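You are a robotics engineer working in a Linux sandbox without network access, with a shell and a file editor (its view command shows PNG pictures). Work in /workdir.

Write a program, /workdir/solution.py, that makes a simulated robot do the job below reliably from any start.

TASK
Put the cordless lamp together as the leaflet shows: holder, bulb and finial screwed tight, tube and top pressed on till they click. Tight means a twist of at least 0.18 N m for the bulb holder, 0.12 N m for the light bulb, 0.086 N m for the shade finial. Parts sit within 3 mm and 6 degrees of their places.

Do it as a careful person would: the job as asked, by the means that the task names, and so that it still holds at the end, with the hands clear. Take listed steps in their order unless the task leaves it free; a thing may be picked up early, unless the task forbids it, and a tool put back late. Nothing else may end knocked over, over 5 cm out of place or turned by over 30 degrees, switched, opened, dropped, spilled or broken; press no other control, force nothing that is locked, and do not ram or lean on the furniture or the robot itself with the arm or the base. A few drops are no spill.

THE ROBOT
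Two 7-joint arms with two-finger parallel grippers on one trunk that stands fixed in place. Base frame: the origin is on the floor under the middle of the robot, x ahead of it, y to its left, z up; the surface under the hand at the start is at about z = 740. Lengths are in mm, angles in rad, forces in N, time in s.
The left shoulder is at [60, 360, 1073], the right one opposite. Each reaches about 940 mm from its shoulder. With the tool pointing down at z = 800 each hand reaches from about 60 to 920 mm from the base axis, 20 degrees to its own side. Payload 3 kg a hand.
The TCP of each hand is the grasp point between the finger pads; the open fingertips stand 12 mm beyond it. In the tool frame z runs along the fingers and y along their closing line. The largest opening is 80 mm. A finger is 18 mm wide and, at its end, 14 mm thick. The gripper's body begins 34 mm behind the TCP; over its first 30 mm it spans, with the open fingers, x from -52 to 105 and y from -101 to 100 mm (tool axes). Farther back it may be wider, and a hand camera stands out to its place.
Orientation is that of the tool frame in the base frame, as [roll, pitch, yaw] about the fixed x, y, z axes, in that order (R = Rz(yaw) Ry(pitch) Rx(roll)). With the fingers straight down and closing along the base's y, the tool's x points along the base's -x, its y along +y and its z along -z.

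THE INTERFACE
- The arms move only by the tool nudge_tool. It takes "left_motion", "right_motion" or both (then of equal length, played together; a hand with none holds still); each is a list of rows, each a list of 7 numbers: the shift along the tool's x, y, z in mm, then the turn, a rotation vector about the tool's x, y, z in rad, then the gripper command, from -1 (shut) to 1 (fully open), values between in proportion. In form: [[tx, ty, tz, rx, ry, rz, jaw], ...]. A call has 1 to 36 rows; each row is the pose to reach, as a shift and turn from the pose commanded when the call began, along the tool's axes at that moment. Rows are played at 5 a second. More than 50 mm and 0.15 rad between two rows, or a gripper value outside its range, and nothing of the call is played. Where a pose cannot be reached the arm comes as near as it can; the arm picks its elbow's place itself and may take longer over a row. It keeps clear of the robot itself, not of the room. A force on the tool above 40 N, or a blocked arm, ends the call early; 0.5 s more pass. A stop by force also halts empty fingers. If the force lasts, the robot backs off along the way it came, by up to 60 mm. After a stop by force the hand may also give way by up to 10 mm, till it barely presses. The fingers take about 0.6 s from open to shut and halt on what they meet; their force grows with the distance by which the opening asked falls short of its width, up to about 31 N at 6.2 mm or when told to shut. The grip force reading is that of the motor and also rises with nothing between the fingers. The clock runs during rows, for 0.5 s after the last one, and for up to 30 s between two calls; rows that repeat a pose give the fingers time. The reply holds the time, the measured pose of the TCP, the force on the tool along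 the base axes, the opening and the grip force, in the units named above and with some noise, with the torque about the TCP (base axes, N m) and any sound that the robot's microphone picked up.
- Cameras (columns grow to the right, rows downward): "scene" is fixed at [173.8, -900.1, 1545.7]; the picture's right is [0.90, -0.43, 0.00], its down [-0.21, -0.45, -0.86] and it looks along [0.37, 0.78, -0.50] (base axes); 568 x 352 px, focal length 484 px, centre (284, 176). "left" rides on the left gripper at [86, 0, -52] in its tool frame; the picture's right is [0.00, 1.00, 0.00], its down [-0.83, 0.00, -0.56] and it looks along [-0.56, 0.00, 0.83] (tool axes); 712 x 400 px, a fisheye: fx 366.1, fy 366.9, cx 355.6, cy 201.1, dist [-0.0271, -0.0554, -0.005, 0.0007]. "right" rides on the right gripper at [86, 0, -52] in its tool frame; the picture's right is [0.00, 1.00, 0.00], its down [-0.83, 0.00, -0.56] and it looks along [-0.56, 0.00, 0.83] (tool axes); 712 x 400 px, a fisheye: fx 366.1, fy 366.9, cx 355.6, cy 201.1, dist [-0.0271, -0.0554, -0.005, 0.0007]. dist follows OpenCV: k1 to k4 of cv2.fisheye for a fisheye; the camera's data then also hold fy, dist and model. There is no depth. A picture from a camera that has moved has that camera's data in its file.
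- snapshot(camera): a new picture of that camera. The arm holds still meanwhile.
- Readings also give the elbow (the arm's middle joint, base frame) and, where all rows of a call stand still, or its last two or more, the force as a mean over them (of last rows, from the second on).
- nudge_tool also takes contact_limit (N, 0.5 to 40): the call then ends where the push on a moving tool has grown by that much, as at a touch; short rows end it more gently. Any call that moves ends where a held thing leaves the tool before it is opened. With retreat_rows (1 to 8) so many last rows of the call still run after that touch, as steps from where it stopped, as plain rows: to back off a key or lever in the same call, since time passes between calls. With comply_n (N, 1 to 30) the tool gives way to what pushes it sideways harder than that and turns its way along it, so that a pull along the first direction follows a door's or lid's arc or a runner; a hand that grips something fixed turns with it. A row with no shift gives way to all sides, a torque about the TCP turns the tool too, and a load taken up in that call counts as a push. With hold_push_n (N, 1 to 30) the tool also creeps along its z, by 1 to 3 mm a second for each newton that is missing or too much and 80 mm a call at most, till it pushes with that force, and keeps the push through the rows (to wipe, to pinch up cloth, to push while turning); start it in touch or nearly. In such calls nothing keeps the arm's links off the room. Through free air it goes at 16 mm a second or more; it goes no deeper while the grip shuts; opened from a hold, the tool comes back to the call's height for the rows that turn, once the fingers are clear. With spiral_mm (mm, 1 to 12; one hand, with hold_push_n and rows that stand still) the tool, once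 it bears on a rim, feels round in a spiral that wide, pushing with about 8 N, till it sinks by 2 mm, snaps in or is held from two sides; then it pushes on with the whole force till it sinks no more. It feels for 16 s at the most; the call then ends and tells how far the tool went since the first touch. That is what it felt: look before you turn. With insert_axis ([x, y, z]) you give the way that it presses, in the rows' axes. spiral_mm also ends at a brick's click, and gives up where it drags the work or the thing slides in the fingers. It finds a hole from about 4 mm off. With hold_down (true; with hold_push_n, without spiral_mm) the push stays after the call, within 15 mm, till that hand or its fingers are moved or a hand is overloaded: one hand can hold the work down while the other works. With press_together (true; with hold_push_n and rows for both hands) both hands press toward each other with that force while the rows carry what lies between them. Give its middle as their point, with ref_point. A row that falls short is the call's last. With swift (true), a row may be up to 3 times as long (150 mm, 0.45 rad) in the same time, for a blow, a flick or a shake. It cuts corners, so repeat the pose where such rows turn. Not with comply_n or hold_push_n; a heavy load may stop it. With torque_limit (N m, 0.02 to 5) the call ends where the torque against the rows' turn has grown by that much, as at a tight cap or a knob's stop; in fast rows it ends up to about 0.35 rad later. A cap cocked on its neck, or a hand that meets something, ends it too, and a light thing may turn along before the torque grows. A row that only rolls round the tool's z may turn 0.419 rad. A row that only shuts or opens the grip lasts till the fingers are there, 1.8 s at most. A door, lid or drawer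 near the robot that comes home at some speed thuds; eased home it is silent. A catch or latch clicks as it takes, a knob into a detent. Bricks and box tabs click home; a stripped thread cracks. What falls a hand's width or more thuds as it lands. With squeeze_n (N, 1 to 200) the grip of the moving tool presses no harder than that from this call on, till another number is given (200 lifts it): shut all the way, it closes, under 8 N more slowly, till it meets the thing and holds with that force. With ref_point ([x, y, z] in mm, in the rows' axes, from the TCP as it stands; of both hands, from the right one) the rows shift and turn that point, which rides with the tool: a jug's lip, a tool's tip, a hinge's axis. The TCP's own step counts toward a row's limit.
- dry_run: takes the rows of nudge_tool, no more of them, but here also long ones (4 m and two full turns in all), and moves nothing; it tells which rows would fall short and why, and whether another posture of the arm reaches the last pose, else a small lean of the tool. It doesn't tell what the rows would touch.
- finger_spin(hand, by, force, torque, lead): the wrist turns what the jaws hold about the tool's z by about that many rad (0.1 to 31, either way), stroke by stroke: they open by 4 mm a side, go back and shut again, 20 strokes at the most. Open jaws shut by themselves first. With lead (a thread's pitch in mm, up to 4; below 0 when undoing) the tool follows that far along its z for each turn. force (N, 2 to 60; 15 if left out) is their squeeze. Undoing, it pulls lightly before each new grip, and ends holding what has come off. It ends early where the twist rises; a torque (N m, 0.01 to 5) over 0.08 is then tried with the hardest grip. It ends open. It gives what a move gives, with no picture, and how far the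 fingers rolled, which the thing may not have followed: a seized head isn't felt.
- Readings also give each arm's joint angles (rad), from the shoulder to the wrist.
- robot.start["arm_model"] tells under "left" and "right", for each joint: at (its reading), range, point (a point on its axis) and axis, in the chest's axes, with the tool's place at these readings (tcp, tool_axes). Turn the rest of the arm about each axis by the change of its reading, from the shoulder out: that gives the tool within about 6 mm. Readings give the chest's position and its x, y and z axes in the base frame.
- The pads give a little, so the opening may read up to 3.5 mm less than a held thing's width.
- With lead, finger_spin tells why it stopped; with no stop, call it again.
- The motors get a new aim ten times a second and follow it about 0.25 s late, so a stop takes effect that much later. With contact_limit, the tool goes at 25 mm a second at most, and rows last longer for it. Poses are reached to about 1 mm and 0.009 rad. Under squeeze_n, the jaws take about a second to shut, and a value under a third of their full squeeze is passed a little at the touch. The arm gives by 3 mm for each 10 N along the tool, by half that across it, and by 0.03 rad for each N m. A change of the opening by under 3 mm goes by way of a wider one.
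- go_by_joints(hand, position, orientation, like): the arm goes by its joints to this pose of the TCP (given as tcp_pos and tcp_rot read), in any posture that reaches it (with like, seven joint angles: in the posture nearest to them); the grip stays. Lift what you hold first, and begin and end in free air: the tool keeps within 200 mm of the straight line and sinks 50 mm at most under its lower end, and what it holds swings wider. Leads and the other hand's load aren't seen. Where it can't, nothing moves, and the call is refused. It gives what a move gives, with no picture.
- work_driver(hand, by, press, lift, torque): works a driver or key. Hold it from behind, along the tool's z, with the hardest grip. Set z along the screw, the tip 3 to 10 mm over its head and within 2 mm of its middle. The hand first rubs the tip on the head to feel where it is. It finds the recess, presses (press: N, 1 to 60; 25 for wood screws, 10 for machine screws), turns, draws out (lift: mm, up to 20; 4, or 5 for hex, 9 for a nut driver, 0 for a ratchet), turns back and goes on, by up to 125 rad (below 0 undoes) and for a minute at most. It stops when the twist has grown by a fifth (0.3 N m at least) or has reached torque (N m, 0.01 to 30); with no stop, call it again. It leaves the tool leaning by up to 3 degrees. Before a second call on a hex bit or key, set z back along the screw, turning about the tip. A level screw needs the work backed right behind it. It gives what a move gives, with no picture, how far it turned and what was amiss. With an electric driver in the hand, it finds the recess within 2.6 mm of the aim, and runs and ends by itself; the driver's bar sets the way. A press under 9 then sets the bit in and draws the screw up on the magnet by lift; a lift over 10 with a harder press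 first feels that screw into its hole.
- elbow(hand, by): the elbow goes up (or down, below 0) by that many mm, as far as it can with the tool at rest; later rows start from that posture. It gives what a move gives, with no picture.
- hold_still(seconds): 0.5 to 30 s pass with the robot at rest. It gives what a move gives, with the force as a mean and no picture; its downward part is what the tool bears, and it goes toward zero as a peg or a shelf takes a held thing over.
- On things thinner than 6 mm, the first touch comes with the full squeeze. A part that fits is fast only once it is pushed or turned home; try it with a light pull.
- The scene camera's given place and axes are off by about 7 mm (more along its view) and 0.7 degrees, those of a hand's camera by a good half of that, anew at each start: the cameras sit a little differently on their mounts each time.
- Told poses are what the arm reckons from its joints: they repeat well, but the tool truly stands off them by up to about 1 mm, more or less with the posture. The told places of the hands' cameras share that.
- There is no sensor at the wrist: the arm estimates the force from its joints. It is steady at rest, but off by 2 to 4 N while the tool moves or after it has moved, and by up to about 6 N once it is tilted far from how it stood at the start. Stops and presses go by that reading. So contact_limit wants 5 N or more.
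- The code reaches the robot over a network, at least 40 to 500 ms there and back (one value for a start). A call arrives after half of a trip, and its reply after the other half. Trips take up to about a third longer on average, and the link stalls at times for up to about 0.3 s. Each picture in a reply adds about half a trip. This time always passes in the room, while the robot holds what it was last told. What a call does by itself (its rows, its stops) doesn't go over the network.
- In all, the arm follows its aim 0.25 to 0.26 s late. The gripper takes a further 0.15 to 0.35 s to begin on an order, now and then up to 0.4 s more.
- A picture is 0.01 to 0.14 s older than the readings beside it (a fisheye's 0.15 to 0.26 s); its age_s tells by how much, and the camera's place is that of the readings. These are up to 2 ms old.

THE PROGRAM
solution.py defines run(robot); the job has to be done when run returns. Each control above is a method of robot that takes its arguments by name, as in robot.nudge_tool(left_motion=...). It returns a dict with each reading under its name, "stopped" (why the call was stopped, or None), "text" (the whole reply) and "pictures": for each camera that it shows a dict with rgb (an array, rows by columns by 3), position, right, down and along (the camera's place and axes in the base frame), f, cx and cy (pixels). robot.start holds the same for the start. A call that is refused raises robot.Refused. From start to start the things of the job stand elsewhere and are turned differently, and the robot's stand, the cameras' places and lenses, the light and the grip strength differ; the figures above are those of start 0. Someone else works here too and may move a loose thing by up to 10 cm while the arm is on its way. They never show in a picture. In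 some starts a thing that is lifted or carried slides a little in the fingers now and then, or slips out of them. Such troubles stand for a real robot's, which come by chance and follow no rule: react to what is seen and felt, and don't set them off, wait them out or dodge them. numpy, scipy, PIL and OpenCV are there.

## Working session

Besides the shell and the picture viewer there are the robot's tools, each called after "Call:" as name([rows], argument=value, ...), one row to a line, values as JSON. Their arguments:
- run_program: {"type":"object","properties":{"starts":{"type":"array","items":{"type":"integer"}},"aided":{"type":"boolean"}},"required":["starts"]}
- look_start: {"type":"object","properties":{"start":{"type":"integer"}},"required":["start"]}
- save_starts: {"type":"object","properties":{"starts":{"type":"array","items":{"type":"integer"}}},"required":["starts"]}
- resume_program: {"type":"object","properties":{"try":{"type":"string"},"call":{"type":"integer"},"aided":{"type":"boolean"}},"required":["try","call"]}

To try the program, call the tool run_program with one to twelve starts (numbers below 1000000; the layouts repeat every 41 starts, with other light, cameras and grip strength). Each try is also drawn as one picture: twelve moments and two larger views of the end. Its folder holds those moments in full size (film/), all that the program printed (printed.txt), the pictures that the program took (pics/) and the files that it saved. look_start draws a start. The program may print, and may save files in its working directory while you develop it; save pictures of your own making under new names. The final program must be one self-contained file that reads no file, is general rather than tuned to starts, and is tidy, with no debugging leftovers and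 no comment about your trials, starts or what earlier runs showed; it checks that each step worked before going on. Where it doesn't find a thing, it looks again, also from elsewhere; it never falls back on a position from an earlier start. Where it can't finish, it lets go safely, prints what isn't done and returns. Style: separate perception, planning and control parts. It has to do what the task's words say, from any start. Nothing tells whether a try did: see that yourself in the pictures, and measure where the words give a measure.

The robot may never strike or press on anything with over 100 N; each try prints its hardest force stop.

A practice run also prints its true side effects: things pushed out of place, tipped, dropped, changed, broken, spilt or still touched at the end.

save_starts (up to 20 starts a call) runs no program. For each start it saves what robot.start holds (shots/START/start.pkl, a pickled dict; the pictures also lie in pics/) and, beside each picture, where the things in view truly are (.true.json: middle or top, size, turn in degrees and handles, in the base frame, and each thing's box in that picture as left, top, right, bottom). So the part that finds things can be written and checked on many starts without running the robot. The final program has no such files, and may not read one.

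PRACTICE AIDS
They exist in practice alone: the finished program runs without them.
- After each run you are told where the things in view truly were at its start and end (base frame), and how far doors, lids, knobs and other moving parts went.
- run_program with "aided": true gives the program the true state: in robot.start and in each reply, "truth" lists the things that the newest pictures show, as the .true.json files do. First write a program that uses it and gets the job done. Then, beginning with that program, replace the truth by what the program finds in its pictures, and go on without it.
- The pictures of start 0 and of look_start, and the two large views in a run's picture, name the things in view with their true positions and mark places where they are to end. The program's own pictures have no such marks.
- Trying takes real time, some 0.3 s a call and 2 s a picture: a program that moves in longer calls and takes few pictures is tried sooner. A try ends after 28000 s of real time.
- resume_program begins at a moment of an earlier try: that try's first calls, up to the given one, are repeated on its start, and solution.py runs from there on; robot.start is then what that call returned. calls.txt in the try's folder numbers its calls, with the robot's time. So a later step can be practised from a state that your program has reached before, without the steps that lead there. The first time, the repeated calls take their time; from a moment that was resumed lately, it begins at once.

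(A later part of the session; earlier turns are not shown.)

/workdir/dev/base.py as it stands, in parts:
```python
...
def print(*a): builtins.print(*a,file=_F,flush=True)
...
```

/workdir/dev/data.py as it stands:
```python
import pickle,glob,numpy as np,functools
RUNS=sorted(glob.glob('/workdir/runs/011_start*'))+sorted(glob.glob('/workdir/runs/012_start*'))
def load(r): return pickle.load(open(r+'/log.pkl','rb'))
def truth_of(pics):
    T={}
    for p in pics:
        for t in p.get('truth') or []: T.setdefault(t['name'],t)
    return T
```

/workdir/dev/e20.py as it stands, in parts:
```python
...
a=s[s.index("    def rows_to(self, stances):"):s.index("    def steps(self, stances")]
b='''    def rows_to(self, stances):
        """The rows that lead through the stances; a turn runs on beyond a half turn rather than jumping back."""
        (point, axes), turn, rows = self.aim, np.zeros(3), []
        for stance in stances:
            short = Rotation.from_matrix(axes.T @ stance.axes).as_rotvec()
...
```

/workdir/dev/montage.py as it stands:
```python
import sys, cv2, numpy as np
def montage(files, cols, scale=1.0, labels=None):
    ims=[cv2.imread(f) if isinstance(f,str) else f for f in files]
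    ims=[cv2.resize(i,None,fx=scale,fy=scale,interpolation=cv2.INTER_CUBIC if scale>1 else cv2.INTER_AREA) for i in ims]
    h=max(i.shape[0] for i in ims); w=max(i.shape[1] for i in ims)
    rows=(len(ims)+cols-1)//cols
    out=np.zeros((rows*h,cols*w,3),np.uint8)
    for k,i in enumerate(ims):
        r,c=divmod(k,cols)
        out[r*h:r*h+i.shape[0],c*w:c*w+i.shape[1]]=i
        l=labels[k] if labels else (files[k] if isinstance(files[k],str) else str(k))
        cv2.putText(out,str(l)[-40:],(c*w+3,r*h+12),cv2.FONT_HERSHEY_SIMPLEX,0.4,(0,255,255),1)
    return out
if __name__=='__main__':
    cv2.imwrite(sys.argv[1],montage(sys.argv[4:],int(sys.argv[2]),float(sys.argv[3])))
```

Call:
run_program(starts=[1,2,5,7,9,10,11,12,17,18], aided=true)

```text
start 1: the program ran to its end; ended at 73 s after 45 calls; force stops 0; side effects: none; picture: runs/046_start1/film.png
truly, at the start (base frame, mm): seat disc middle [810.0, 87.0, 747.0], turned 111.0 degrees; pear vase middle [706.0, 149.0, 769.0], turned -6.0 degrees; spacer ring middle [865.0, 279.0, 745.0], turned -87.0 degrees; round bead middle [650.0, -62.0, 757.0], turned 141.0 degrees; gallery dish middle [561.0, -48.0, 747.0], turned 105.0 degrees; lamp shade middle [870.0, -355.0, 794.0], turned -70.0 degrees; bulb holder middle [684.0, 262.0, 756.0], turned 153.0 degrees; light bulb middle [572.0, -185.0, 770.0], turned -95.0 degrees; opal tube middle [838.0, -177.0, 785.0], turned 16.0 degrees; studded top middle [696.0, -321.0, 762.0], turned 52.0 degrees; shade finial middle [590.0, -422.0, 754.0], turned -145.0 degrees; lamp foot middle [778.0, -50.0, 816.0], turned -90.0 degrees
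truly, at the end (base frame, mm): seat disc middle [810.0, 87.0, 747.0], turned 111.0 degrees; pear vase middle [706.0, 149.0, 769.0], turned -6.0 degrees; spacer ring middle [865.0, 279.0, 745.0], turned -87.0 degrees; round bead middle [650.0, -62.0, 757.0], turned 141.0 degrees; gallery dish middle [561.0, -48.0, 747.0], turned 105.0 degrees; lamp shade middle [870.0, -355.0, 794.0], turned -70.0 degrees; bulb holder middle [684.0, 262.0, 756.0], turned 153.0 degrees; light bulb middle [572.0, -185.0, 770.0], turned -95.0 degrees; opal tube middle [753.0, -146.0, 785.0], turned 16.0 degrees; studded top middle [696.0, -321.0, 762.0], turned 52.0 degrees; shade finial middle [590.0, -422.0, 754.0], turned -145.0 degrees; lamp foot middle [778.0, -50.0, 816.0], turned -90.0 degrees; leaflet middle [1030.0, 17.0, 873.0], turned -91.0 degrees; espresso cup middle [760.0, -550.0, 768.0], turned -90.0 degrees; sugar pot lid middle [843.0, -582.0, 753.0], turned -90.0 degrees; espresso cup middle [760.0, -656.0, 768.0], turned -90.0 degrees
failed

start 2: the program ran to its end; ended at 172 s after 96 calls; force stops 0; side effects: none; picture: runs/046_start2/film.png
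truly, at the start (base frame, mm): seat disc middle [627.0, 353.0, 747.0], turned -85.0 degrees; pear vase middle [789.0, 346.0, 769.0], turned 48.0 degrees; spacer ring middle [675.0, 435.0, 745.0], turned -113.0 degrees; round bead middle [722.0, 516.0, 757.0], turned -32.0 degrees; gallery dish middle [643.0, 219.0, 747.0], turned -146.0 degrees; lamp shade middle [723.0, -234.0, 794.0], turned -98.0 degrees; bulb holder middle [514.0, 410.0, 756.0], turned -6.0 degrees; light bulb middle [615.0, -67.0, 770.0], turned 111.0 degrees; opal tube middle [736.0, -19.0, 785.0], turned 99.0 degrees; studded top middle [835.0, 14.0, 762.0], turned -97.0 degrees; shade finial middle [582.0, 41.0, 754.0], turned 59.0 degrees; espresso spoon middle [607.0, -487.0, 755.0], turned -90.0 degrees; espresso spoon middle [643.0, -487.0, 755.0], turned -90.0 degrees; espresso cup middle [710.0, -506.0, 768.0], turned -90.0 degrees; espresso cup middle [710.0, -400.0, 768.0], turned -90.0 degrees; sugar pot middle [793.0, -517.0, 762.0], turned -90.0 degrees
truly, at the end (base frame, mm): seat disc middle [627.0, 353.0, 747.0], turned -85.0 degrees; pear vase middle [789.0, 346.0, 769.0], turned 48.0 degrees; spacer ring middle [675.0, 435.0, 745.0], turned -113.0 degrees; round bead middle [722.0, 516.0, 757.0], turned -32.0 degrees; gallery dish middle [643.0, 219.0, 747.0], turned -146.0 degrees; lamp shade middle [723.0, -234.0, 794.0], turned -98.0 degrees; bulb holder middle [514.0, 410.0, 756.0], turned -6.0 degrees; light bulb middle [615.0, -67.0, 770.0], turned 111.0 degrees; opal tube middle [498.0, -160.0, 785.0], turned -66.0 degrees; studded top middle [835.0, 14.0, 762.0], turned -97.0 degrees; shade finial middle [582.0, 41.0, 754.0], turned 59.0 degrees; espresso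 cup middle [710.0, -400.0, 768.0], turned -90.0 degrees; espresso spoon middle [607.0, -487.0, 755.0], turned -90.0 degrees; lamp foot middle [728.0, 100.0, 816.0], turned -90.0 degrees; espresso spoon middle [643.0, -487.0, 755.0], turned -90.0 degrees; espresso cup middle [710.0, -506.0, 768.0], turned -90.0 degrees

start 5: the program ran to its end; ended at 129 s after 67 calls; force stops 0; side effects: none; picture: runs/046_start5/film.png
truly, at the start (base frame, mm): seat disc middle [630.0, 221.0, 747.0], turned 140.0 degrees; pear vase middle [628.0, 388.0, 769.0], turned -13.0 degrees; spacer ring middle [681.0, 454.0, 745.0], turned 86.0 degrees; round bead middle [798.0, 318.0, 757.0], turned 89.0 degrees; gallery dish middle [524.0, 482.0, 747.0], turned 48.0 degrees; lamp shade middle [713.0, -181.0, 794.0], turned -82.0 degrees; bulb holder middle [845.0, 396.0, 756.0], turned 49.0 degrees; light bulb middle [544.0, 148.0, 770.0], turned 6.0 degrees; opal tube middle [456.0, -136.0, 785.0], turned -120.0 degrees; studded top middle [760.0, -34.0, 762.0], turned 6.0 degrees; shade finial middle [484.0, -49.0, 754.0], turned 122.0 degrees
truly, at the end (base frame, mm): seat disc middle [630.0, 221.0, 747.0], turned 140.0 degrees; pear vase middle [628.0, 388.0, 769.0], turned -13.0 degrees; spacer ring middle [681.0, 454.0, 745.0], turned 86.0 degrees; round bead middle [798.0, 318.0, 757.0], turned 89.0 degrees; gallery dish middle [524.0, 482.0, 747.0], turned 48.0 degrees; lamp shade middle [713.0, -181.0, 794.0], turned -82.0 degrees; bulb holder middle [845.0, 396.0, 756.0], turned 49.0 degrees; light bulb middle [544.0, 148.0, 770.0], turned 6.0 degrees; opal tube middle [399.0, -92.0, 765.0], turned -127.0 degrees; studded top middle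 [760.0, -34.0, 762.0], turned 6.0 degrees; shade finial middle [484.0, -49.0, 754.0], turned 122.0 degrees; lamp foot middle [728.0, 100.0, 816.0], turned -90.0 degrees
failed

start 7: the program ran to its end; ended at 92 s after 50 calls; force stops 0; side effects: none; picture: runs/046_start7/film.png
truly, at the start (base frame, mm): seat disc middle [740.0, 396.0, 747.0], turned -154.0 degrees; pear vase middle [591.0, 127.0, 769.0], turned 162.0 degrees; spacer ring middle [785.0, 149.0, 745.0], turned 76.0 degrees; round bead middle [609.0, 237.0, 757.0], turned -127.0 degrees; gallery dish middle [505.0, -65.0, 747.0], turned 64.0 degrees; lamp shade middle [676.0, -248.0, 794.0], turned -88.0 degrees; bulb holder middle [497.0, 343.0, 756.0], turned -144.0 degrees; light bulb middle [443.0, -234.0, 770.0], turned -72.0 degrees; opal tube middle [675.0, -387.0, 785.0], turned -154.0 degrees; studded top middle [493.0, -156.0, 762.0], turned 166.0 degrees; shade finial middle [758.0, -109.0, 754.0], turned 1.0 degrees; lamp foot middle [678.0, 0.0, 816.0], turned -90.0 degrees; leaflet middle [923.0, 54.0, 873.0], turned -88.0 degrees; espresso cup middle [660.0, -500.0, 768.0], turned -90.0 degrees
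truly, at the end (base frame, mm): seat disc middle [740.0, 396.0, 747.0], turned -154.0 degrees; pear vase middle [591.0, 127.0, 769.0], turned 162.0 degrees; spacer ring middle [785.0, 149.0, 745.0], turned 76.0 degrees; round bead middle [609.0, 237.0, 757.0], turned -127.0 degrees; gallery dish middle [505.0, -65.0, 747.0], turned 64.0 degrees; lamp shade middle [676.0, -248.0, 794.0], turned -88.0 degrees; bulb holder middle [497.0, 343.0, 756.0], turned -144.0 degrees; light bulb middle [443.0, -234.0, 770.0], turned -72.0 degrees; opal tube middle [675.0, -387.0, 785.0], turned -154.0 degrees; studded top middle [493.0, -156.0, 762.0], turned 166.0 degrees; shade finial middle [758.0, -109.0, 754.0], turned 1.0 degrees; espresso cup middle [660.0, -500.0, 768.0], turned -90.0 degrees; espresso spoon middle [593.0, -587.0, 755.0], turned -90.0 degrees; sugar pot lid middle [743.0, -532.0, 753.0], turned -90.0 degrees; espresso cup middle [660.0, -606.0, 768.0], turned -90.0 degrees; espresso spoon middle [557.0, -587.0, 755.0], turned -90.0 degrees
failed

start 9: the program ran to its end; ended at 186 s after 113 calls; force stops 0; side effects: none; picture: runs/046_start9/film.png
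truly, at the start (base frame, mm): seat disc middle [577.0, -14.0, 747.0], turned -56.0 degrees; pear vase middle [682.0, 285.0, 769.0], turned 89.0 degrees; spacer ring middle [651.0, 133.0, 745.0], turned 156.0 degrees; round bead middle [613.0, -107.0, 757.0], turned -25.0 degrees; gallery dish middle [778.0, 108.0, 747.0], turned 100.0 degrees; lamp shade middle [829.0, -394.0, 794.0], turned -83.0 degrees; bulb holder middle [761.0, 378.0, 756.0], turned 115.0 degrees; light bulb middle [518.0, -156.0, 770.0], turned -103.0 degrees; opal tube middle [840.0, -12.0, 785.0], turned 112.0 degrees; studded top middle [616.0, -262.0, 762.0], turned -159.0 degrees; shade finial middle [689.0, -345.0, 754.0], turned 7.0 degrees; lamp foot middle [728.0, -50.0, 816.0], turned -90.0 degrees
truly, at the end (base frame, mm): seat disc middle [577.0, -14.0, 747.0], turned -56.0 degrees; pear vase middle [682.0, 285.0, 769.0], turned 89.0 degrees; spacer ring middle [651.0, 133.0, 745.0], turned 156.0 degrees; round bead middle [613.0, -107.0, 757.0], turned -25.0 degrees; gallery dish middle [778.0, 108.0, 747.0], turned 100.0 degrees; lamp shade middle [829.0, -394.0, 794.0], turned -83.0 degrees; bulb holder middle [761.0, 378.0, 756.0], turned 115.0 degrees; light bulb middle [518.0, -156.0, 770.0], turned -103.0 degrees; opal tube middle [479.0, -341.0, 785.0], turned -24.0 degrees; studded top middle [616.0, -262.0, 762.0], turned -159.0 degrees; shade finial middle [689.0, -345.0, 754.0], turned 7.0 degrees; espresso spoon middle [607.0, -637.0, 755.0], turned -90.0 degrees; espresso cup middle [710.0, -550.0, 768.0], turned -90.0 degrees; espresso spoon middle [643.0, -637.0, 755.0], turned -90.0 degrees; espresso cup middle [710.0, -656.0, 768.0], turned -90.0 degrees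; sugar pot lid middle [793.0, -582.0, 753.0], turned -90.0 degrees

start 10: the program ran to its end; ended at 204 s after 114 calls; force stops 0; side effects: none; picture: runs/046_start10/film.png
truly, at the start (base frame, mm): seat disc middle [789.0, 445.0, 747.0], turned 149.0 degrees; pear vase middle [675.0, 353.0, 769.0], turned 123.0 degrees; spacer ring middle [707.0, 232.0, 745.0], turned -92.0 degrees; round bead middle [563.0, 46.0, 757.0], turned -149.0 degrees; gallery dish middle [538.0, 245.0, 747.0], turned 79.0 degrees; lamp shade middle [716.0, -258.0, 794.0], turned 165.0 degrees; bulb holder middle [704.0, 154.0, 756.0], turned 82.0 degrees; light bulb middle [664.0, -110.0, 770.0], turned 80.0 degrees; opal tube middle [442.0, 140.0, 785.0], turned -65.0 degrees; studded top middle [540.0, -372.0, 762.0], turned 110.0 degrees; shade finial middle [773.0, -96.0, 754.0], turned 145.0 degrees; lamp foot middle [678.0, 50.0, 816.0], turned -90.0 degrees; espresso cup middle [660.0, -450.0, 768.0], turned -90.0 degrees; leaflet middle [937.0, 50.0, 873.0], turned -90.0 degrees
truly, at the end (base frame, mm): seat disc middle [789.0, 445.0, 747.0], turned 149.0 degrees; pear vase middle [675.0, 353.0, 769.0], turned 123.0 degrees; spacer ring middle [707.0, 232.0, 745.0], turned -92.0 degrees; round bead middle [563.0, 46.0, 757.0], turned -149.0 degrees; gallery dish middle [538.0, 245.0, 747.0], turned 79.0 degrees; lamp shade middle [716.0, -258.0, 794.0], turned 165.0 degrees; bulb holder middle [704.0, 154.0, 756.0], turned 82.0 degrees; light bulb middle [664.0, -110.0, 770.0], turned 80.0 degrees; opal tube middle [440.0, 121.0, 785.0], turned -46.0 degrees; studded top middle [540.0, -372.0, 762.0], turned 110.0 degrees; shade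 finial middle [773.0, -96.0, 754.0], turned 145.0 degrees; lamp foot middle [678.0, 50.0, 816.0], turned -90.0 degrees; espresso spoon middle [557.0, -537.0, 755.0], turned -90.0 degrees; espresso spoon middle [593.0, -537.0, 755.0], turned -90.0 degrees; espresso cup middle [660.0, -450.0, 768.0], turned -90.0 degrees; espresso cup middle [660.0, -556.0, 768.0], turned -90.0 degrees

start 11: the program ran to its end; ended at 229 s after 123 calls; force stops 0; side effects: none; picture: runs/046_start11/film.png
truly, at the start (base frame, mm): seat disc middle [582.0, -66.0, 747.0], turned -103.0 degrees; pear vase middle [843.0, 455.0, 769.0], turned 8.0 degrees; spacer ring middle [580.0, 182.0, 745.0], turned -69.0 degrees; round bead middle [539.0, 383.0, 757.0], turned 124.0 degrees; gallery dish middle [649.0, 538.0, 747.0], turned -95.0 degrees; lamp shade middle [751.0, -141.0, 794.0], turned -92.0 degrees; bulb holder middle [617.0, 383.0, 756.0], turned -81.0 degrees; light bulb middle [734.0, 317.0, 770.0], turned 15.0 degrees; opal tube middle [486.0, -121.0, 785.0], turned -107.0 degrees; studded top middle [590.0, 90.0, 762.0], turned 53.0 degrees; shade finial middle [851.0, 58.0, 754.0], turned 158.0 degrees; lamp foot middle [728.0, 150.0, 816.0], turned -90.0 degrees
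truly, at the end (base frame, mm): seat disc middle [582.0, -66.0, 747.0], turned -103.0 degrees; pear vase middle [843.0, 455.0, 769.0], turned 8.0 degrees; spacer ring middle [580.0, 182.0, 745.0], turned -69.0 degrees; round bead middle [539.0, 383.0, 757.0], turned 124.0 degrees; gallery dish middle [649.0, 538.0, 747.0], turned -95.0 degrees; lamp shade middle [751.0, -141.0, 794.0], turned -92.0 degrees; bulb holder middle [617.0, 383.0, 756.0], turned -81.0 degrees; light bulb middle [734.0, 317.0, 770.0], turned 15.0 degrees; opal tube middle [479.0, -181.0, 785.0], turned -100.0 degrees; studded top middle [590.0, 90.0, 762.0], turned 53.0 degrees; shade finial middle [851.0, 58.0, 754.0], turned 158.0 degrees; espresso spoon middle [607.0, -437.0, 755.0], turned -90.0 degrees; espresso cup middle [710.0, -350.0, 768.0], turned -90.0 degrees; espresso spoon middle [643.0, -437.0, 755.0], turned -90.0 degrees; espresso cup middle [710.0, -456.0, 768.0], turned -90.0 degrees; sugar pot lid middle [793.0, -382.0, 753.0], turned -90.0 degrees

start 12: the program ran to its end; ended at 176 s after 111 calls; force stops 0; side effects: none; picture: runs/046_start12/film.png
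truly, at the start (base frame, mm): seat disc middle [591.0, 86.0, 747.0], turned 99.0 degrees; pear vase middle [705.0, 235.0, 769.0], turned -126.0 degrees; spacer ring middle [579.0, 461.0, 745.0], turned -50.0 degrees; round bead middle [812.0, -43.0, 757.0], turned 41.0 degrees; gallery dish middle [601.0, 285.0, 747.0], turned -12.0 degrees; lamp shade middle [927.0, -242.0, 794.0], turned -7.0 degrees; bulb holder middle [625.0, 360.0, 756.0], turned -110.0 degrees; light bulb middle [841.0, 195.0, 770.0], turned -67.0 degrees; opal tube middle [821.0, 269.0, 785.0], turned 6.0 degrees; studded top middle [467.0, -10.0, 762.0], turned 73.0 degrees; shade finial middle [712.0, -47.0, 754.0], turned -165.0 degrees; lamp foot middle [728.0, 100.0, 816.0], turned -90.0 degrees; espresso cup middle [710.0, -400.0, 768.0], turned -90.0 degrees; leaflet middle [987.0, 100.0, 873.0], turned -90.0 degrees
truly, at the end (base frame, mm): seat disc middle [591.0, 86.0, 747.0], turned 99.0 degrees; pear vase middle [705.0, 235.0, 769.0], turned -126.0 degrees; spacer ring middle [579.0, 461.0, 745.0], turned -50.0 degrees; round bead middle [812.0, -43.0, 757.0], turned 41.0 degrees; gallery dish middle [601.0, 285.0, 747.0], turned -12.0 degrees; lamp shade middle [927.0, -242.0, 794.0], turned -7.0 degrees; bulb holder middle [625.0, 360.0, 756.0], turned -110.0 degrees; light bulb middle [841.0, 195.0, 770.0], turned -67.0 degrees; opal tube middle [460.0, 201.0, 785.0], turned 170.0 degrees; studded top middle [467.0, -10.0, 762.0], turned 73.0 degrees; shade finial middle [712.0, -47.0, 754.0], turned -165.0 degrees; lamp foot middle [728.0, 100.0, 816.0], turned -90.0 degrees; espresso spoon middle [607.0, -487.0, 755.0], turned -90.0 degrees; espresso spoon middle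 [643.0, -487.0, 755.0], turned -90.0 degrees

start 17: the program ran to its end; ended at 168 s after 118 calls; force stops 0; side effects: none; picture: runs/046_start17/film.png
truly, at the start (base frame, mm): seat disc middle [549.0, 399.0, 747.0], turned 39.0 degrees; pear vase middle [810.0, 337.0, 769.0], turned 72.0 degrees; spacer ring middle [671.0, 231.0, 745.0], turned 155.0 degrees; round bead middle [620.0, 313.0, 757.0], turned 51.0 degrees; gallery dish middle [541.0, 184.0, 747.0], turned 85.0 degrees; lamp shade middle [753.0, -212.0, 794.0], turned -156.0 degrees; bulb holder middle [807.0, 416.0, 756.0], turned -43.0 degrees; light bulb middle [534.0, -73.0, 770.0], turned -93.0 degrees; opal tube middle [779.0, 249.0, 785.0], turned -95.0 degrees; studded top middle [503.0, 70.0, 762.0], turned -57.0 degrees; shade finial middle [446.0, -120.0, 754.0], turned -91.0 degrees; lamp foot middle [728.0, 100.0, 816.0], turned -90.0 degrees; espresso cup middle [710.0, -400.0, 768.0], turned -90.0 degrees
truly, at the end (base frame, mm): seat disc middle [549.0, 399.0, 747.0], turned 39.0 degrees; pear vase middle [810.0, 337.0, 769.0], turned 72.0 degrees; spacer ring middle [671.0, 231.0, 745.0], turned 155.0 degrees; round bead middle [620.0, 313.0, 757.0], turned 51.0 degrees; gallery dish middle [541.0, 184.0, 747.0], turned 85.0 degrees; lamp shade middle [753.0, -212.0, 794.0], turned -156.0 degrees; bulb holder middle [807.0, 416.0, 756.0], turned -43.0 degrees; light bulb middle [534.0, -73.0, 770.0], turned -93.0 degrees; opal tube middle [440.0, 299.0, 785.0], turned 114.0 degrees; studded top middle [503.0, 70.0, 762.0], turned -57.0 degrees; shade finial middle [446.0, -120.0, 754.0], turned -91.0 degrees; espresso spoon middle [607.0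, -487.0, 755.0], turned -90.0 degrees; lamp foot middle [728.0, 100.0, 816.0], turned -90.0 degrees; espresso spoon middle [643.0, -487.0, 755.0], turned -90.0 degrees

start 18: the program ran to its end; ended at 175 s after 122 calls; force stops 0; side effects: none; picture: runs/046_start18/film.png
truly, at the start (base frame, mm): seat disc middle [692.0, 271.0, 747.0], turned -24.0 degrees; pear vase middle [762.0, 381.0, 769.0], turned 44.0 degrees; spacer ring middle [531.0, 334.0, 745.0], turned 154.0 degrees; round bead middle [734.0, -99.0, 757.0], turned 118.0 degrees; gallery dish middle [714.0, 188.0, 747.0], turned -174.0 degrees; lamp shade middle [731.0, -295.0, 794.0], turned -94.0 degrees; bulb holder middle [544.0, 164.0, 756.0], turned -58.0 degrees; light bulb middle [497.0, 69.0, 770.0], turned -100.0 degrees; opal tube middle [605.0, 156.0, 785.0], turned -176.0 degrees; studded top middle [525.0, -347.0, 762.0], turned -85.0 degrees; shade finial middle [512.0, -145.0, 754.0], turned -11.0 degrees; lamp foot middle [678.0, 50.0, 816.0], turned -90.0 degrees; espresso cup middle [660.0, -450.0, 768.0], turned -90.0 degrees; leaflet middle [937.0, 50.0, 873.0], turned -90.0 degrees; sugar pot lid middle [743.0, -482.0, 753.0], turned -90.0 degrees
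truly, at the end (base frame, mm): seat disc middle [692.0, 271.0, 747.0], turned -24.0 degrees; pear vase middle [762.0, 381.0, 769.0], turned 44.0 degrees; spacer ring middle [531.0, 334.0, 745.0], turned 154.0 degrees; round bead middle [734.0, -99.0, 757.0], turned 118.0 degrees; gallery dish middle [714.0, 188.0, 747.0], turned -174.0 degrees; lamp shade middle [731.0, -295.0, 794.0], turned -94.0 degrees; bulb holder middle [544.0, 164.0, 756.0], turned -58.0 degrees; light bulb middle [497.0, 69.0, 770.0], turned -100.0 degrees; opal tube middle [441.0, 241.0, 785.0], turned -12.0 degrees; studded top middle [525.0, -347.0, 762.0], turned -85.0 degrees; shade finial middle [512.0, -145.0, 754.0], turned -11.0 degrees; espresso spoon middle [557.0, -537.0, 755.0], turned -90.0 degrees; lamp foot middle [678.0, 50.0, 816.0], turned -90.0 degrees; espresso spoon middle [593.0, -537.0, 755.0], turned -90.0 degrees; espresso cup middle [660.0, -450.0, 768.0], turned -90.0 degrees; espresso cup middle [660.0, -556.0, 768.0], turned -90.0 degrees
```

```bash
cd /workdir/runs; for r in 046_start*; do echo "== $r"; grep -h "BEVEL\|VERDICT\|STOOD\|VIEW\|Error\|Setback\|Slipped" $r/out.txt | cut -c12-150 | tr -s ' ' | paste -sd'|' | cut -c1-900; done
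```

```text
== 046_start1
 ! sighted Setback the opal tube was not where it had been| ! take Setback the opal tube was not where it had been|etback(f"the {part.name} was not where it had been")|Setback: the opal tube was not where it had been
== 046_start10
 BEVEL top 0.21 eye 101 off -0.4| BEVEL bottom 0.57 eye 100 off -0.6| VERDICT right| VIEW 130 0.0 0.0039118426981204| BEVEL bottom 0.43 eye 130 off 0.2| BEVEL top 0.29 eye 131 off 0.2| VIEW 160 0.0 0.004240625550901745| BEVEL bottom 0.57 eye 160 off -0.3| BEVEL top 0.36 eye 160 off 0.6| VIEW 100 0.5 0.9004494100413166| BEVEL bottom 0.56 eye 99 off -1.5| BEVEL top 0.40 eye 100 off -0.7| VIEW 130 -0.5 0.06916291269953909| BEVEL bottom 0.61 eye 130 off 0.0| BEVEL top 0.25 eye 130 off 0.1| STOOD <[439.7 121.2 740. ] lean 0 head 0> TRUTH [440.0, 121.0] z[740.0, 830.0] tilt0
== 046_start11
 BEVEL bottom 0.57 eye 100 off 0.2| BEVEL top 0.24 eye 101 off 0.6| VERDICT right| VIEW 130 0.0 0.031388055946437135| BEVEL bottom 0.57 eye 129 off 0.1| BEVEL top 0.37 eye 130 off -0.1| VIEW 160 0.0 0.033011428522567096| BEVEL bottom 0.55 eye 159 off 0.0| BEVEL top 0.49 eye 159 off -0.3| VIEW 100 0.5 0.9242733746609905| BEVEL bottom 0.53 eye 101 off -0.3| BEVEL top 0.32 eye 100 off 0.2| VIEW 130 -0.5 0.8672547973744922| BEVEL bottom 0.61 eye 130 off 0.8| BEVEL top 0.40 eye 130 off 1.4| STOOD <[ 480.5 -180.2 740. ] lean 0 head 0> TRUTH [479.0, -181.0] z[740.0, 830.0] tilt0
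== 046_start12
 BEVEL bottom 0.60 eye 100 off -0.2| BEVEL top 0.22 eye 100 off 0.6| VERDICT right| VIEW 130 0.0 0.004136581506796733| BEVEL bottom 0.55 eye 130 off 0.8| BEVEL top 0.35 eye 130 off 0.3| VIEW 160 0.0 0.0044926299919734024| BEVEL bottom 0.55 eye 160 off 0.1| BEVEL top 0.47 eye 160 off 0.8| VIEW 100 0.5 0.8542122502163454| BEVEL bottom 0.61 eye 100 off -0.7| BEVEL top 0.47 eye 100 off -0.2| VIEW 130 -0.5 0.07517328985746101| BEVEL bottom 0.60 eye 129 off -0.9| BEVEL top 0.35 eye 130 off 0.3| STOOD <[460.7 201. 740. ] lean 0 head 0> TRUTH [460.0, 201.0] z[740.0, 830.0] tilt0
== 046_start17
 BEVEL top 0.22 eye 100 off 0.3| BEVEL bottom 0.57 eye 100 off 0.9| VERDICT right| VIEW 130 0.0 0.11265506470351078| BEVEL bottom 0.52 eye 130 off -0.2| BEVEL top 0.31 eye 130 off -1.0| VIEW 160 0.0 0.1217886517146056| BEVEL bottom 0.59 eye 161 off -0.9| BEVEL top 0.30 eye 160 off -0.5| VIEW 100 0.5 0.8291586071574795| BEVEL bottom 0.63 eye 100 off -0.7| BEVEL top 0.30 eye 100 off -0.1| VIEW 130 -0.5 0.36269690597632426| BEVEL bottom 0.60 eye 131 off -0.3| BEVEL top 0.33 eye 130 off 0.2| STOOD <[440.1 299. 740. ] lean 0 head 0> TRUTH [440.0, 299.0] z[740.0, 830.0] tilt0
== 046_start18
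 BEVEL top 0.31 eye 100 off 1.1| BEVEL bottom 0.48 eye 101 off 1.3| VERDICT right| VIEW 130 0.0 0.10910652039119578| BEVEL bottom 0.55 eye 131 off -1.1| BEVEL top 0.35 eye 130 off -1.6| VIEW 160 0.0 0.11593090564866661| BEVEL bottom 0.66 eye 160 off -2.8| BEVEL top 0.52 eye 160 off -2.1| VIEW 100 0.5 2.1319263704383906| BEVEL bottom 0.70 eye 100 off -1.7| BEVEL top 0.27 eye 100 off -0.1| VIEW 130 -0.5 0.35978950350080785| BEVEL bottom 0.61 eye 131 off -1.0| BEVEL top 0.36 eye 130 off -1.1| STOOD <[440.1 241. 740. ] lean 0 head 0> TRUTH [441.0, 241.0] z[740.0, 830.0] tilt0
== 046_start2
 BEVEL top 0.26 eye 100 off -0.8| BEVEL bottom 0.53 eye 100 off -0.4| VERDICT right| VIEW 130 0.0 0.003209812096826303| BEVEL bottom 0.54 eye 130 off 1.1| BEVEL top 0.29 eye 131 off 2.2| VIEW 160 0.0 0.003453534103720135| BEVEL bottom 0.65 eye 160 off 2.1| BEVEL top 0.43 eye 160 off 2.8| VIEW 100 0.5 1.3561282075257737| BEVEL bottom 0.57 eye 99 off 1.8| BEVEL top 0.23 eye 101 off 1.4| VIEW 130 -0.5 0.07291638406578714| BEVEL bottom 0.69 eye 130 off 1.5| BEVEL top 0.44 eye 131 off 1.0| STOOD <[ 500. -160. 740.] lean 0 head 0> TRUTH [498.0, -160.0] z[740.0, 830.0] tilt0
== 046_start5
 BEVEL top 0.27 eye 101 off -2.0| BEVEL bottom 0.57 eye 101 off -1.1| ! sighted Setback the opal tube was not where it had been| ! take Setback the opal tube was not where it had been|etback(f"the {part.name} was not where it had been")|Setback: the opal tube was not where it had been
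== 046_start7
 ! take Setback the opal tube could not be gripped|etback(f"the {part.name} could not be gripped")|Setback: the opal tube could not be gripped
== 046_start9
 BEVEL bottom 0.62 eye 101 off -0.6| BEVEL top 0.41 eye 99 off 0.3| VERDICT right| VIEW 130 0.0 0.428422678376148| BEVEL bottom 0.57 eye 130 off -0.7| BEVEL top 0.30 eye 129 off -0.0| VIEW 160 0.0 0.4583233916840567| BEVEL bottom 0.56 eye 160 off -1.0| BEVEL top 0.36 eye 159 off -0.5| VIEW 100 0.5 1.7472571035439688| BEVEL bottom 0.45 eye 100 off -1.2| BEVEL top 0.24 eye 99 off -1.2| VIEW 130 -0.5 0.1435807825367244| BEVEL bottom 0.58 eye 130 off -0.1| BEVEL top 0.47 eye 129 off -0.9| STOOD <[ 480.7 -339.8 740. ] lean 0 head 0> TRUTH [479.0, -341.0] z[740.0, 830.0] tilt0
```

```bash
cd /workdir/runs; grep -v "\.dry" 046_start5/out.txt | tail -62 | cut -c1-190 | head -48; echo; grep -v "\.dry" 046_start7/out.txt | grep -A22 "> take" | cut -c1-200
```

```text
  41.8 #23    . r 3  [ 399.4 -300.8 1059.6] F [0.3, 0.0, 1.6] w 80.0 0.1 j0.15,-0.57,0.01 e-374  
  45.9 #25    . r 12  [ 640.1 -330.1 1059. ] F [-0.1, -0.8, 1.1] w 80.0 0.2 j0.20,0.11,-0.15 e-348  
  51.8 #27    . r 20  [ 640.5  -30.6 1060.4] F [-1.0, -0.9, -0.2] w 80.0 0.0 j0.61,0.38,-0.11 e-257  
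  55.9 #29    . r 12  [ 639.1 -230.1 1059.3] F [0.6, -0.6, 2.3] w 80.0 0.2 j0.37,0.05,-0.14 e-335  
  59.5 #31    . r 9  [ 520.1  -29.9 1059.8] F [0.5, 0.0, 0.4] w 80.0 0.0 j0.56,0.07,0.06 e-300  
  59.5 #32  = survey  -> [10] 
  59.5 #33  > take plan(opal tube right c8.6 <[ 455.2 -136.   817.8] y-45 t-45> -> [ 480. -180.] y83 t45)
  67.4 #34    . r 2  [ 519.8  -30.3 1090. ] F [0.3, -1.7, 0.8] w 80.0 0.1 j0.56,0.04,0.07 e-304  
  70.7 #35    . r go_by_joints  [ 455.5 -135.7  995.2] F [-0.1, 0.4, 4.3] w 80.0 0.0 j-0.61,-0.60,1.33 e-201  
  72.9 #36    . r 6  [ 454.8 -136.3  859.9] F [-1.0, -2.0, 2.4] w 80.0 0.1 j-1.03,-0.81,1.88 e-109  
  72.9 #36    > sighted right opal tube <[ 455.2 -136.   740. ] lean 0 head 0> 12
  75.9 #38      . r 6  [ 454.7 -135.5  965.6] F [2.1, -1.5, 3.8] w 80.0 0.1 j-0.72,-0.74,1.49 e-161  
  77.1 #39      . r 1  [ 454.7 -135.5  965.5] F [1.7, -1.5, 4.3] w 80.0 0.0 j-0.72,-0.74,1.49 e-161  
  77.1 #39      > search opal tube [ 455.2 -136. ]
  78.4 #40        . r 2  [ 454.9 -135.8  995.2] F [1.3, -2.2, 2.7] w 80.0 0.1 j-0.64,-0.74,1.39 e-173  
  81.2 #41        . r go_by_joints  [ 395.9 -111.9  995. ] F [0.5, -0.4, 1.1] w 80.0 0.0 j0.22,-0.31,0.42 e-333  
  83.0 #42        . r 4  [ 395.8 -112.1  937.7] F [-0.2, -0.5, -0.8] w 80.0 0.0 j0.20,-0.18,0.45 e-321  
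  85.3 #44        . r 2  [ 395.8 -112.1  967.7] F [-0.1, -0.2, 1.4] w 80.0 0.0 j0.21,-0.26,0.43 e-328  
  88.0 #45        . r go_by_joints  [ 399.8 -167.   967.5] F [1.2, -0.1, 1.5] w 80.0 0.1 j-0.03,-0.37,0.57 e-313  
  89.7 #46        . r 3  [ 398.9 -168.1  936.9] F [-0.4, -0.6, 0.7] w 80.0 0.2 j-0.05,-0.29,0.60 e-312  
  92.0 #48        . r 2  [ 399.  -167.9  967.2] F [0.1, -0.5, 0.1] w 80.0 0.1 j-0.03,-0.37,0.57 e-313  
  94.2 #49        . r go_by_joints  [ 445.3 -199.2  967.4] F [0.0, -0.8, 0.0] w 80.0 0.1 j0.41,-0.23,-0.02 e-359  
  95.8 #50        . r 3  [ 445.4 -198.8  936.9] F [0.9, -0.4, -0.2] w 80.0 0.0 j0.41,-0.16,-0.02 e-349  
  95.8 #51        = find_anyhow opal tube [3] -> opal tube <[ 434.4 -118.5  765.3] lean 90 head 143> 0.74 TRUTH [399.0, -92.0] z[735.0, 795.0] tilt90
 100.0 #52        . r 2  [ 444.8 -198.8  967. ] F [-0.4, -0.7, 0.9] w 80.0 0.0 j0.41,-0.23,-0.01 e-358  
 103.7 #53        . r go_by_joints  [349.6 -77.7 966.7] F [1.8, -1.0, 0.6] w 80.0 0.1 j0.37,-0.29,0.42 e-335  
 105.3 #54        . r 3  [350.3 -76.6 937.3] F [0.0, -0.5, -0.2] w 80.0 0.0 j0.36,-0.22,0.44 e-325  
 107.5 #56        . r 2  [350.1 -77.  968.2] F [-0.5, -1.1, 0.6] w 80.0 0.0 j0.36,-0.29,0.42 e-335  
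 110.3 #57        . r go_by_joints  [ 349.9 -131.5  967. ] F [0.6, -1.0, 0.8] w 80.0 0.0 j0.10,-0.46,0.61 e-320  
 111.9 #58        . r 3  [ 350.  -131.4  937.4] F [1.5, -0.9, 1.5] w 80.0 0.0 j0.08,-0.37,0.64 e-315  
 114.1 #60        . r 2  [ 349.9 -131.2  967.4] F [-1.0, -0.4, 1.1] w 80.0 0.0 j0.10,-0.45,0.60 e-321  
 116.5 #61        . r go_by_joints  [ 398.4 -155.8  967.5] F [0.5, -1.0, 2.2] w 80.0 0.0 j0.57,-0.30,-0.03 e-370  
 118.1 #62        . r 3  [ 398.5 -155.4  936.4] F [1.3, 0.1, 0.4] w 80.0 0.1 j0.57,-0.23,-0.03 e-356  
 118.1 #63        = find_anyhow opal tube [3] -> opal tube <[ 434.5 -118.8  765.7] lean 90 head 143> 0.67 TRUTH [399.0, -92.0] z[735.0, 795.0] tilt90
 124.0 #64        . r 10  [448.4 -98.8 815.2] F [1.0, -0.8, 2.1] w 80.0 0.0 j0.54,0.29,0.05 e-270  
 124.0 #65        BEVEL top 0.27 eye 101 off -2.0
 127.5 #66        . r 9  [375.9 -44.6 815.2] F [0.3, -0.4, 1.3] w 80.0 0.1 j0.62,0.25,0.15 e-259  
 127.5 #67        BEVEL bottom 0.57 eye 101 off -1.1
 127.5 #67      ! sighted Setback the opal tube was not where it had been
 127.5 #67    ! take Setback the opal tube was not where it had been
 127.5 #67  Traceback (most recent call last):
  File "solution.py", line 2062, in _run
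    try: _exp(robot)
         ~~~~^^^^^^^
  File "solution.py", line 2055, in _exp
    _AX.append('lay'); _lay(job,rs)
                       ~~~~^^^^^^^^
  File "solution.py", line 2032, in _lay

  54.4 #33  > take plan(opal tube right c8.4 <[ 676.1 -385.1  817.8] y73 t-45> -> [ 500. -360.] y-60 t45)
  64.4 #34    . r 17  [ 675.7 -385.2  859.6] F [-2.1, -1.0, -1.2] w 80.0 0.1 j0.05,0.56,-0.28 e-372  
  64.4 #34    > sighted right opal tube <[ 676.1 -385.1  740. ] lean 0 head 0> 12
  64.4 #35    = sighted  -> <[ 675.3 -384.2  740. ] lean 0 head 0> TRUTH [675.0, -387.0] z[740.0, 830.0] tilt0
  66.3 #36    . r 2  [ 675.5 -384.2  860. ] F [-1.7, -2.1, -1.0] w 80.0 0.1 j0.05,0.56,-0.28 e-371  
  66.3 #36    > sighted right opal tube <[ 675.3 -384.2  740. ] lean 0 head 0> 5
  66.3 #37    = sighted  -> <[ 675.5 -384.4  740. ] lean 0 head 0> TRUTH [675.0, -387.0] z[740.0, 830.0] tilt0
  68.6 #38    . r 2  [ 675.7 -384.6  849.9] F [-5.4, -0.4, -1.4] w 73.0 0.2 j0.07,0.58,-0.30 e-368  
  70.8 #39    . r 6 {'contact_limit': 8.0} [ 675.8 -385.2  827.7] F [-2.4, -2.0, -0.8] w 73.0 0.0 j0.05,0.63,-0.28 e-370 STOP:stopped in row 6 (right hand): the force on the tool changed by as muc 
  72.2 #40    . r 2 {'contact_limit': 8.0} [ 675.8 -385.3  827.3] F [-2.9, -1.4, 0.0] w 73.0 0.1 j0.05,0.63,-0.28 e-368 STOP:stopped in row 2 (right hand): the force on the tool changed by as muc 
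  74.5 #41    . r 7  [ 674.4 -386.   963.5] F [-3.0, -0.8, -0.9] w 73.0 0.1 j0.07,0.36,-0.32 e-373  
  75.7 #42    . r 1  [ 674.5 -386.1  963.3] F [-3.3, -1.3, 0.3] w 80.0 0.0 j0.07,0.36,-0.32 e-373  
  75.7 #42    > search opal tube [ 675.5 -384.4]
  77.0 #43      . r 2  [ 674.7 -386.7  995.6] F [-2.6, -2.1, -3.1] w 80.0 0.0 j0.07,0.31,-0.33 e-373  
  79.3 #44      . r go_by_joints  [ 675.  -386.8  995.4] F [-2.3, -0.9, -1.8] w 80.0 0.0 j-0.57,0.31,0.38 e-426  
  84.4 #45      . r 21  [ 637.4 -332.1  937.1] F [-1.6, -1.1, 0.8] w 80.0 0.0 j-0.03,0.26,0.08 e-358  
  87.8 #47      . r 10  [ 611.8 -381.7  937.3] F [-0.8, -1.1, 1.2] w 80.0 0.1 j-0.18,0.19,0.14 e-373  
  91.2 #49      . r 10  [ 633.6 -432.5  937. ] F [-3.5, -0.5, -0.5] w 80.0 0.0 j-0.31,0.27,0.19 e-395  
  91.2 #50      = find_anyhow opal tube [3] -> opal tube <[ 675.6 -385.4  740. ] lean 0 head 0> 0.86 TRUTH [675.0, -387.0] z[740.0, 830.0] tilt0
  91.2 #50    ! take Setback the opal tube could not be gripped
  91.2 #50  Traceback (most recent call last):
  File "solution.py", line 2062, in _run
    try: _exp(robot)
```

```bash
cd /workdir/dev; cat > t63.py <<'E'
from core import *
L=load('/workdir/runs/046_start5')
ims=[];lab=[]
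for i,p in enumerate(L):
    t=[t for t in p.get('truth') or [] if t['name']=='opal tube']
    print(i,p['tag'],p['call'],p['side'],t and (t[0]['centre'],t[0].get('tilt')))
    if i in (11,12,13,14): ims.append(np.ascontiguousarray(p['rgb'][...,::-1])); lab.append(i)
cv2.imwrite('/workdir/view/a.png',montage(ims,2,1.0,lab))
E
python3 t63.py; ls ../runs/046_start5/film; grep -n "dry" ../runs/046_start5/out.txt | cut -c1-300
```

```text
0 start 0 scene ([456.0, -136.0, 785.0], 0)
1 start 0 right ([456.0, -136.0, 785.0], 0)
2 start 0 left ([456.0, -136.0, 785.0], 0)
3 survey 7 left ([456.0, -136.0, 785.0], 0)
4 survey 9 left ([456.0, -136.0, 785.0], 0)
5 survey 11 left ([456.0, -136.0, 785.0], 0)
6 survey 13 left ([456.0, -136.0, 785.0], 0)
7 survey 17 left ([456.0, -136.0, 785.0], 0)
8 survey 24 right ([456.0, -136.0, 785.0], 0)
9 survey 26 right ([456.0, -136.0, 785.0], 0)
10 survey 28 right ([456.0, -136.0, 785.0], 0)
11 survey 30 right ([456.0, -136.0, 785.0], 0)
12 survey 32 right ([456.0, -136.0, 785.0], 0)
13 take sighted 37 right ([397.0, -90.0, 779.0], 68)
14 take sighted search 43 right ([399.0, -92.0, 765.0], 90)
15 take sighted search 47 right ([399.0, -92.0, 765.0], 90)
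16 take sighted search 51 right ([399.0, -92.0, 765.0], 90)
17 take sighted search 55 right ([399.0, -92.0, 765.0], 90)
18 take sighted search 59 right ([399.0, -92.0, 765.0], 90)
19 take sighted search 63 right ([399.0, -92.0, 765.0], 90)
20 take sighted search 65 right ([399.0, -92.0, 765.0], 90)
21 take sighted search 67 right ([399.0, -92.0, 765.0], 90)
00_0s.png
01_11s.png
02_27s.png
03_33s.png
04_46s.png
05_59s.png
06_73s.png
07_84s.png
08_96s.png
09_104s.png
10_116s.png
11_129s.png
25:  59.5 #33  .dry every row is in reach
```

View /workdir/view/a.png

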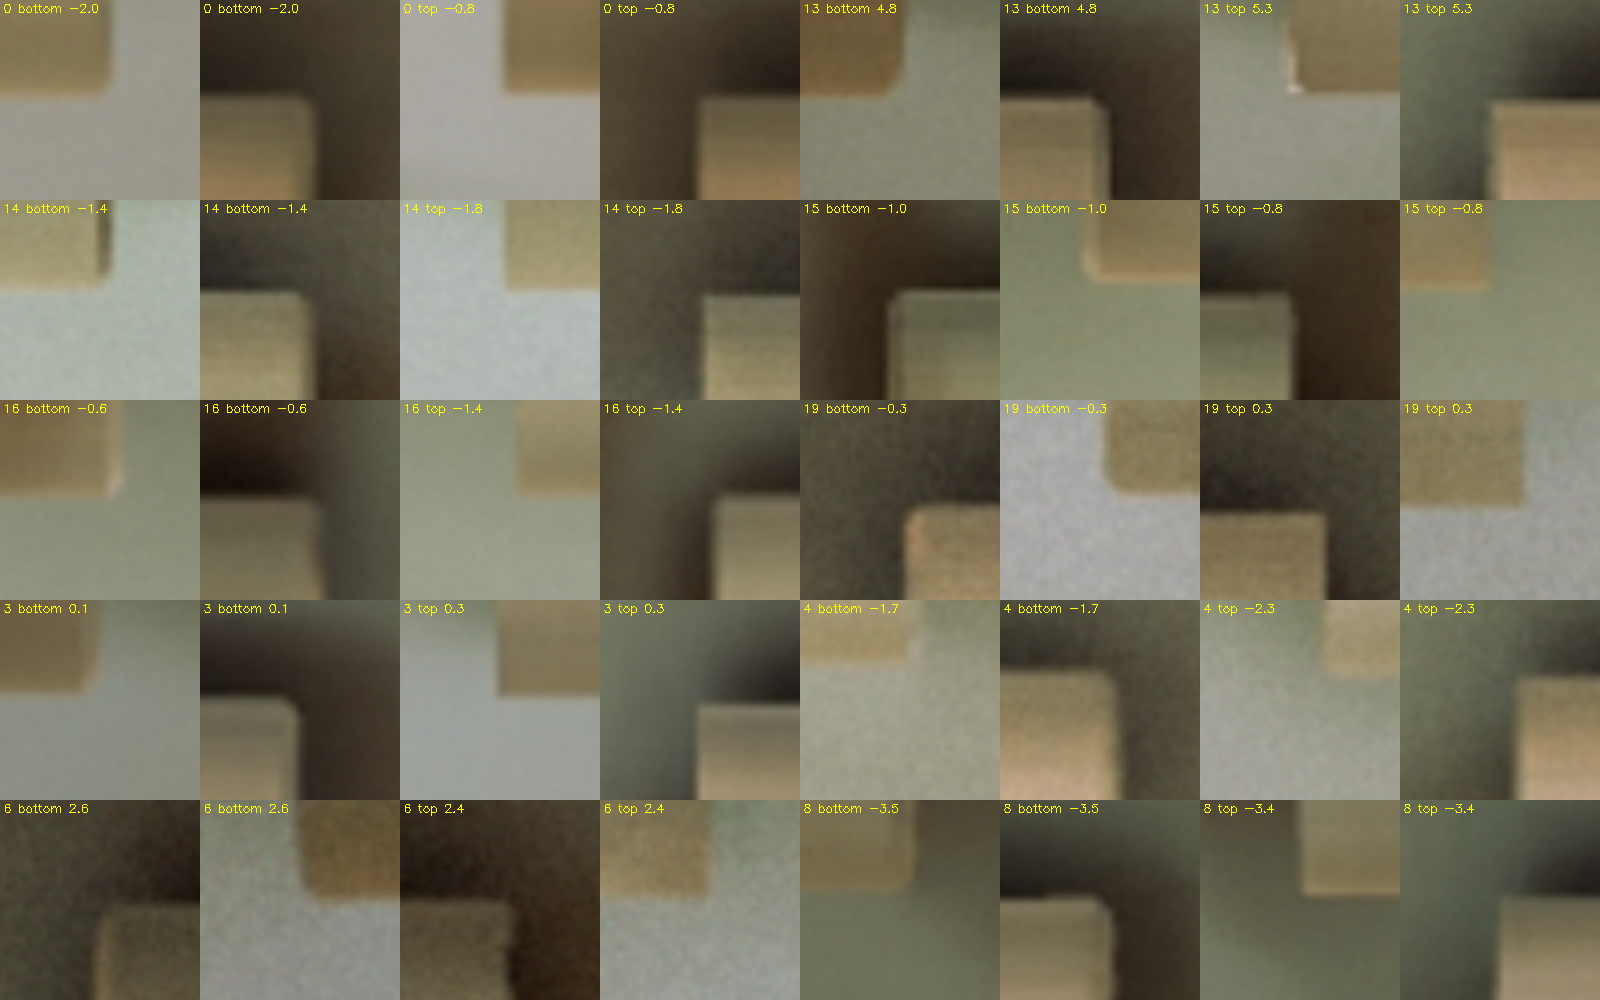

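```bash
cd /workdir/dev; cat > t63.py <<'E'
from core import *
L=load('/workdir/runs/046_start5')
s=L[13]['state']; print({k:v for k,v in s.items() if k.startswith('right') or k=='text'})
E
python3 t63.py; sed -n 30,42p ../runs/046_start5/calls.txt | cut -c1-700
```

```text
{'text': 'taken', 'right_tcp_pos': [454.8, -136.3, 859.9], 'right_tcp_rot': [3.138, 0.785, 2.35], 'right_force': [-1.0, -2.0, 2.4], 'right_torque': [0.42, 0.1, 0.1], 'right_gripper_width': 80.0, 'right_grasp_force': 0.1, 'right_joint angles': [-1.026, -0.808, 1.88, 2.59, -0.04, 0.38, 1.752], 'right_elbow': [-0.0, -109.0, 1272.9], "right joints allow a turn about the tool's z of": [1.047, -6.109], 'right_mean force': [0.14, 0.16, 0.46]}
30 56.5 s snapshot
31 59.5 s nudge_tool
32 60.0 s snapshot
33 66.1 s dry_run
34 67.4 s nudge_tool
35 70.7 s go_by_joints
36 72.9 s nudge_tool
37 73.3 s snapshot
38 75.9 s nudge_tool
39 77.1 s nudge_tool
40 78.4 s nudge_tool
41 81.2 s go_by_joints
42 83.0 s nudge_tool
```

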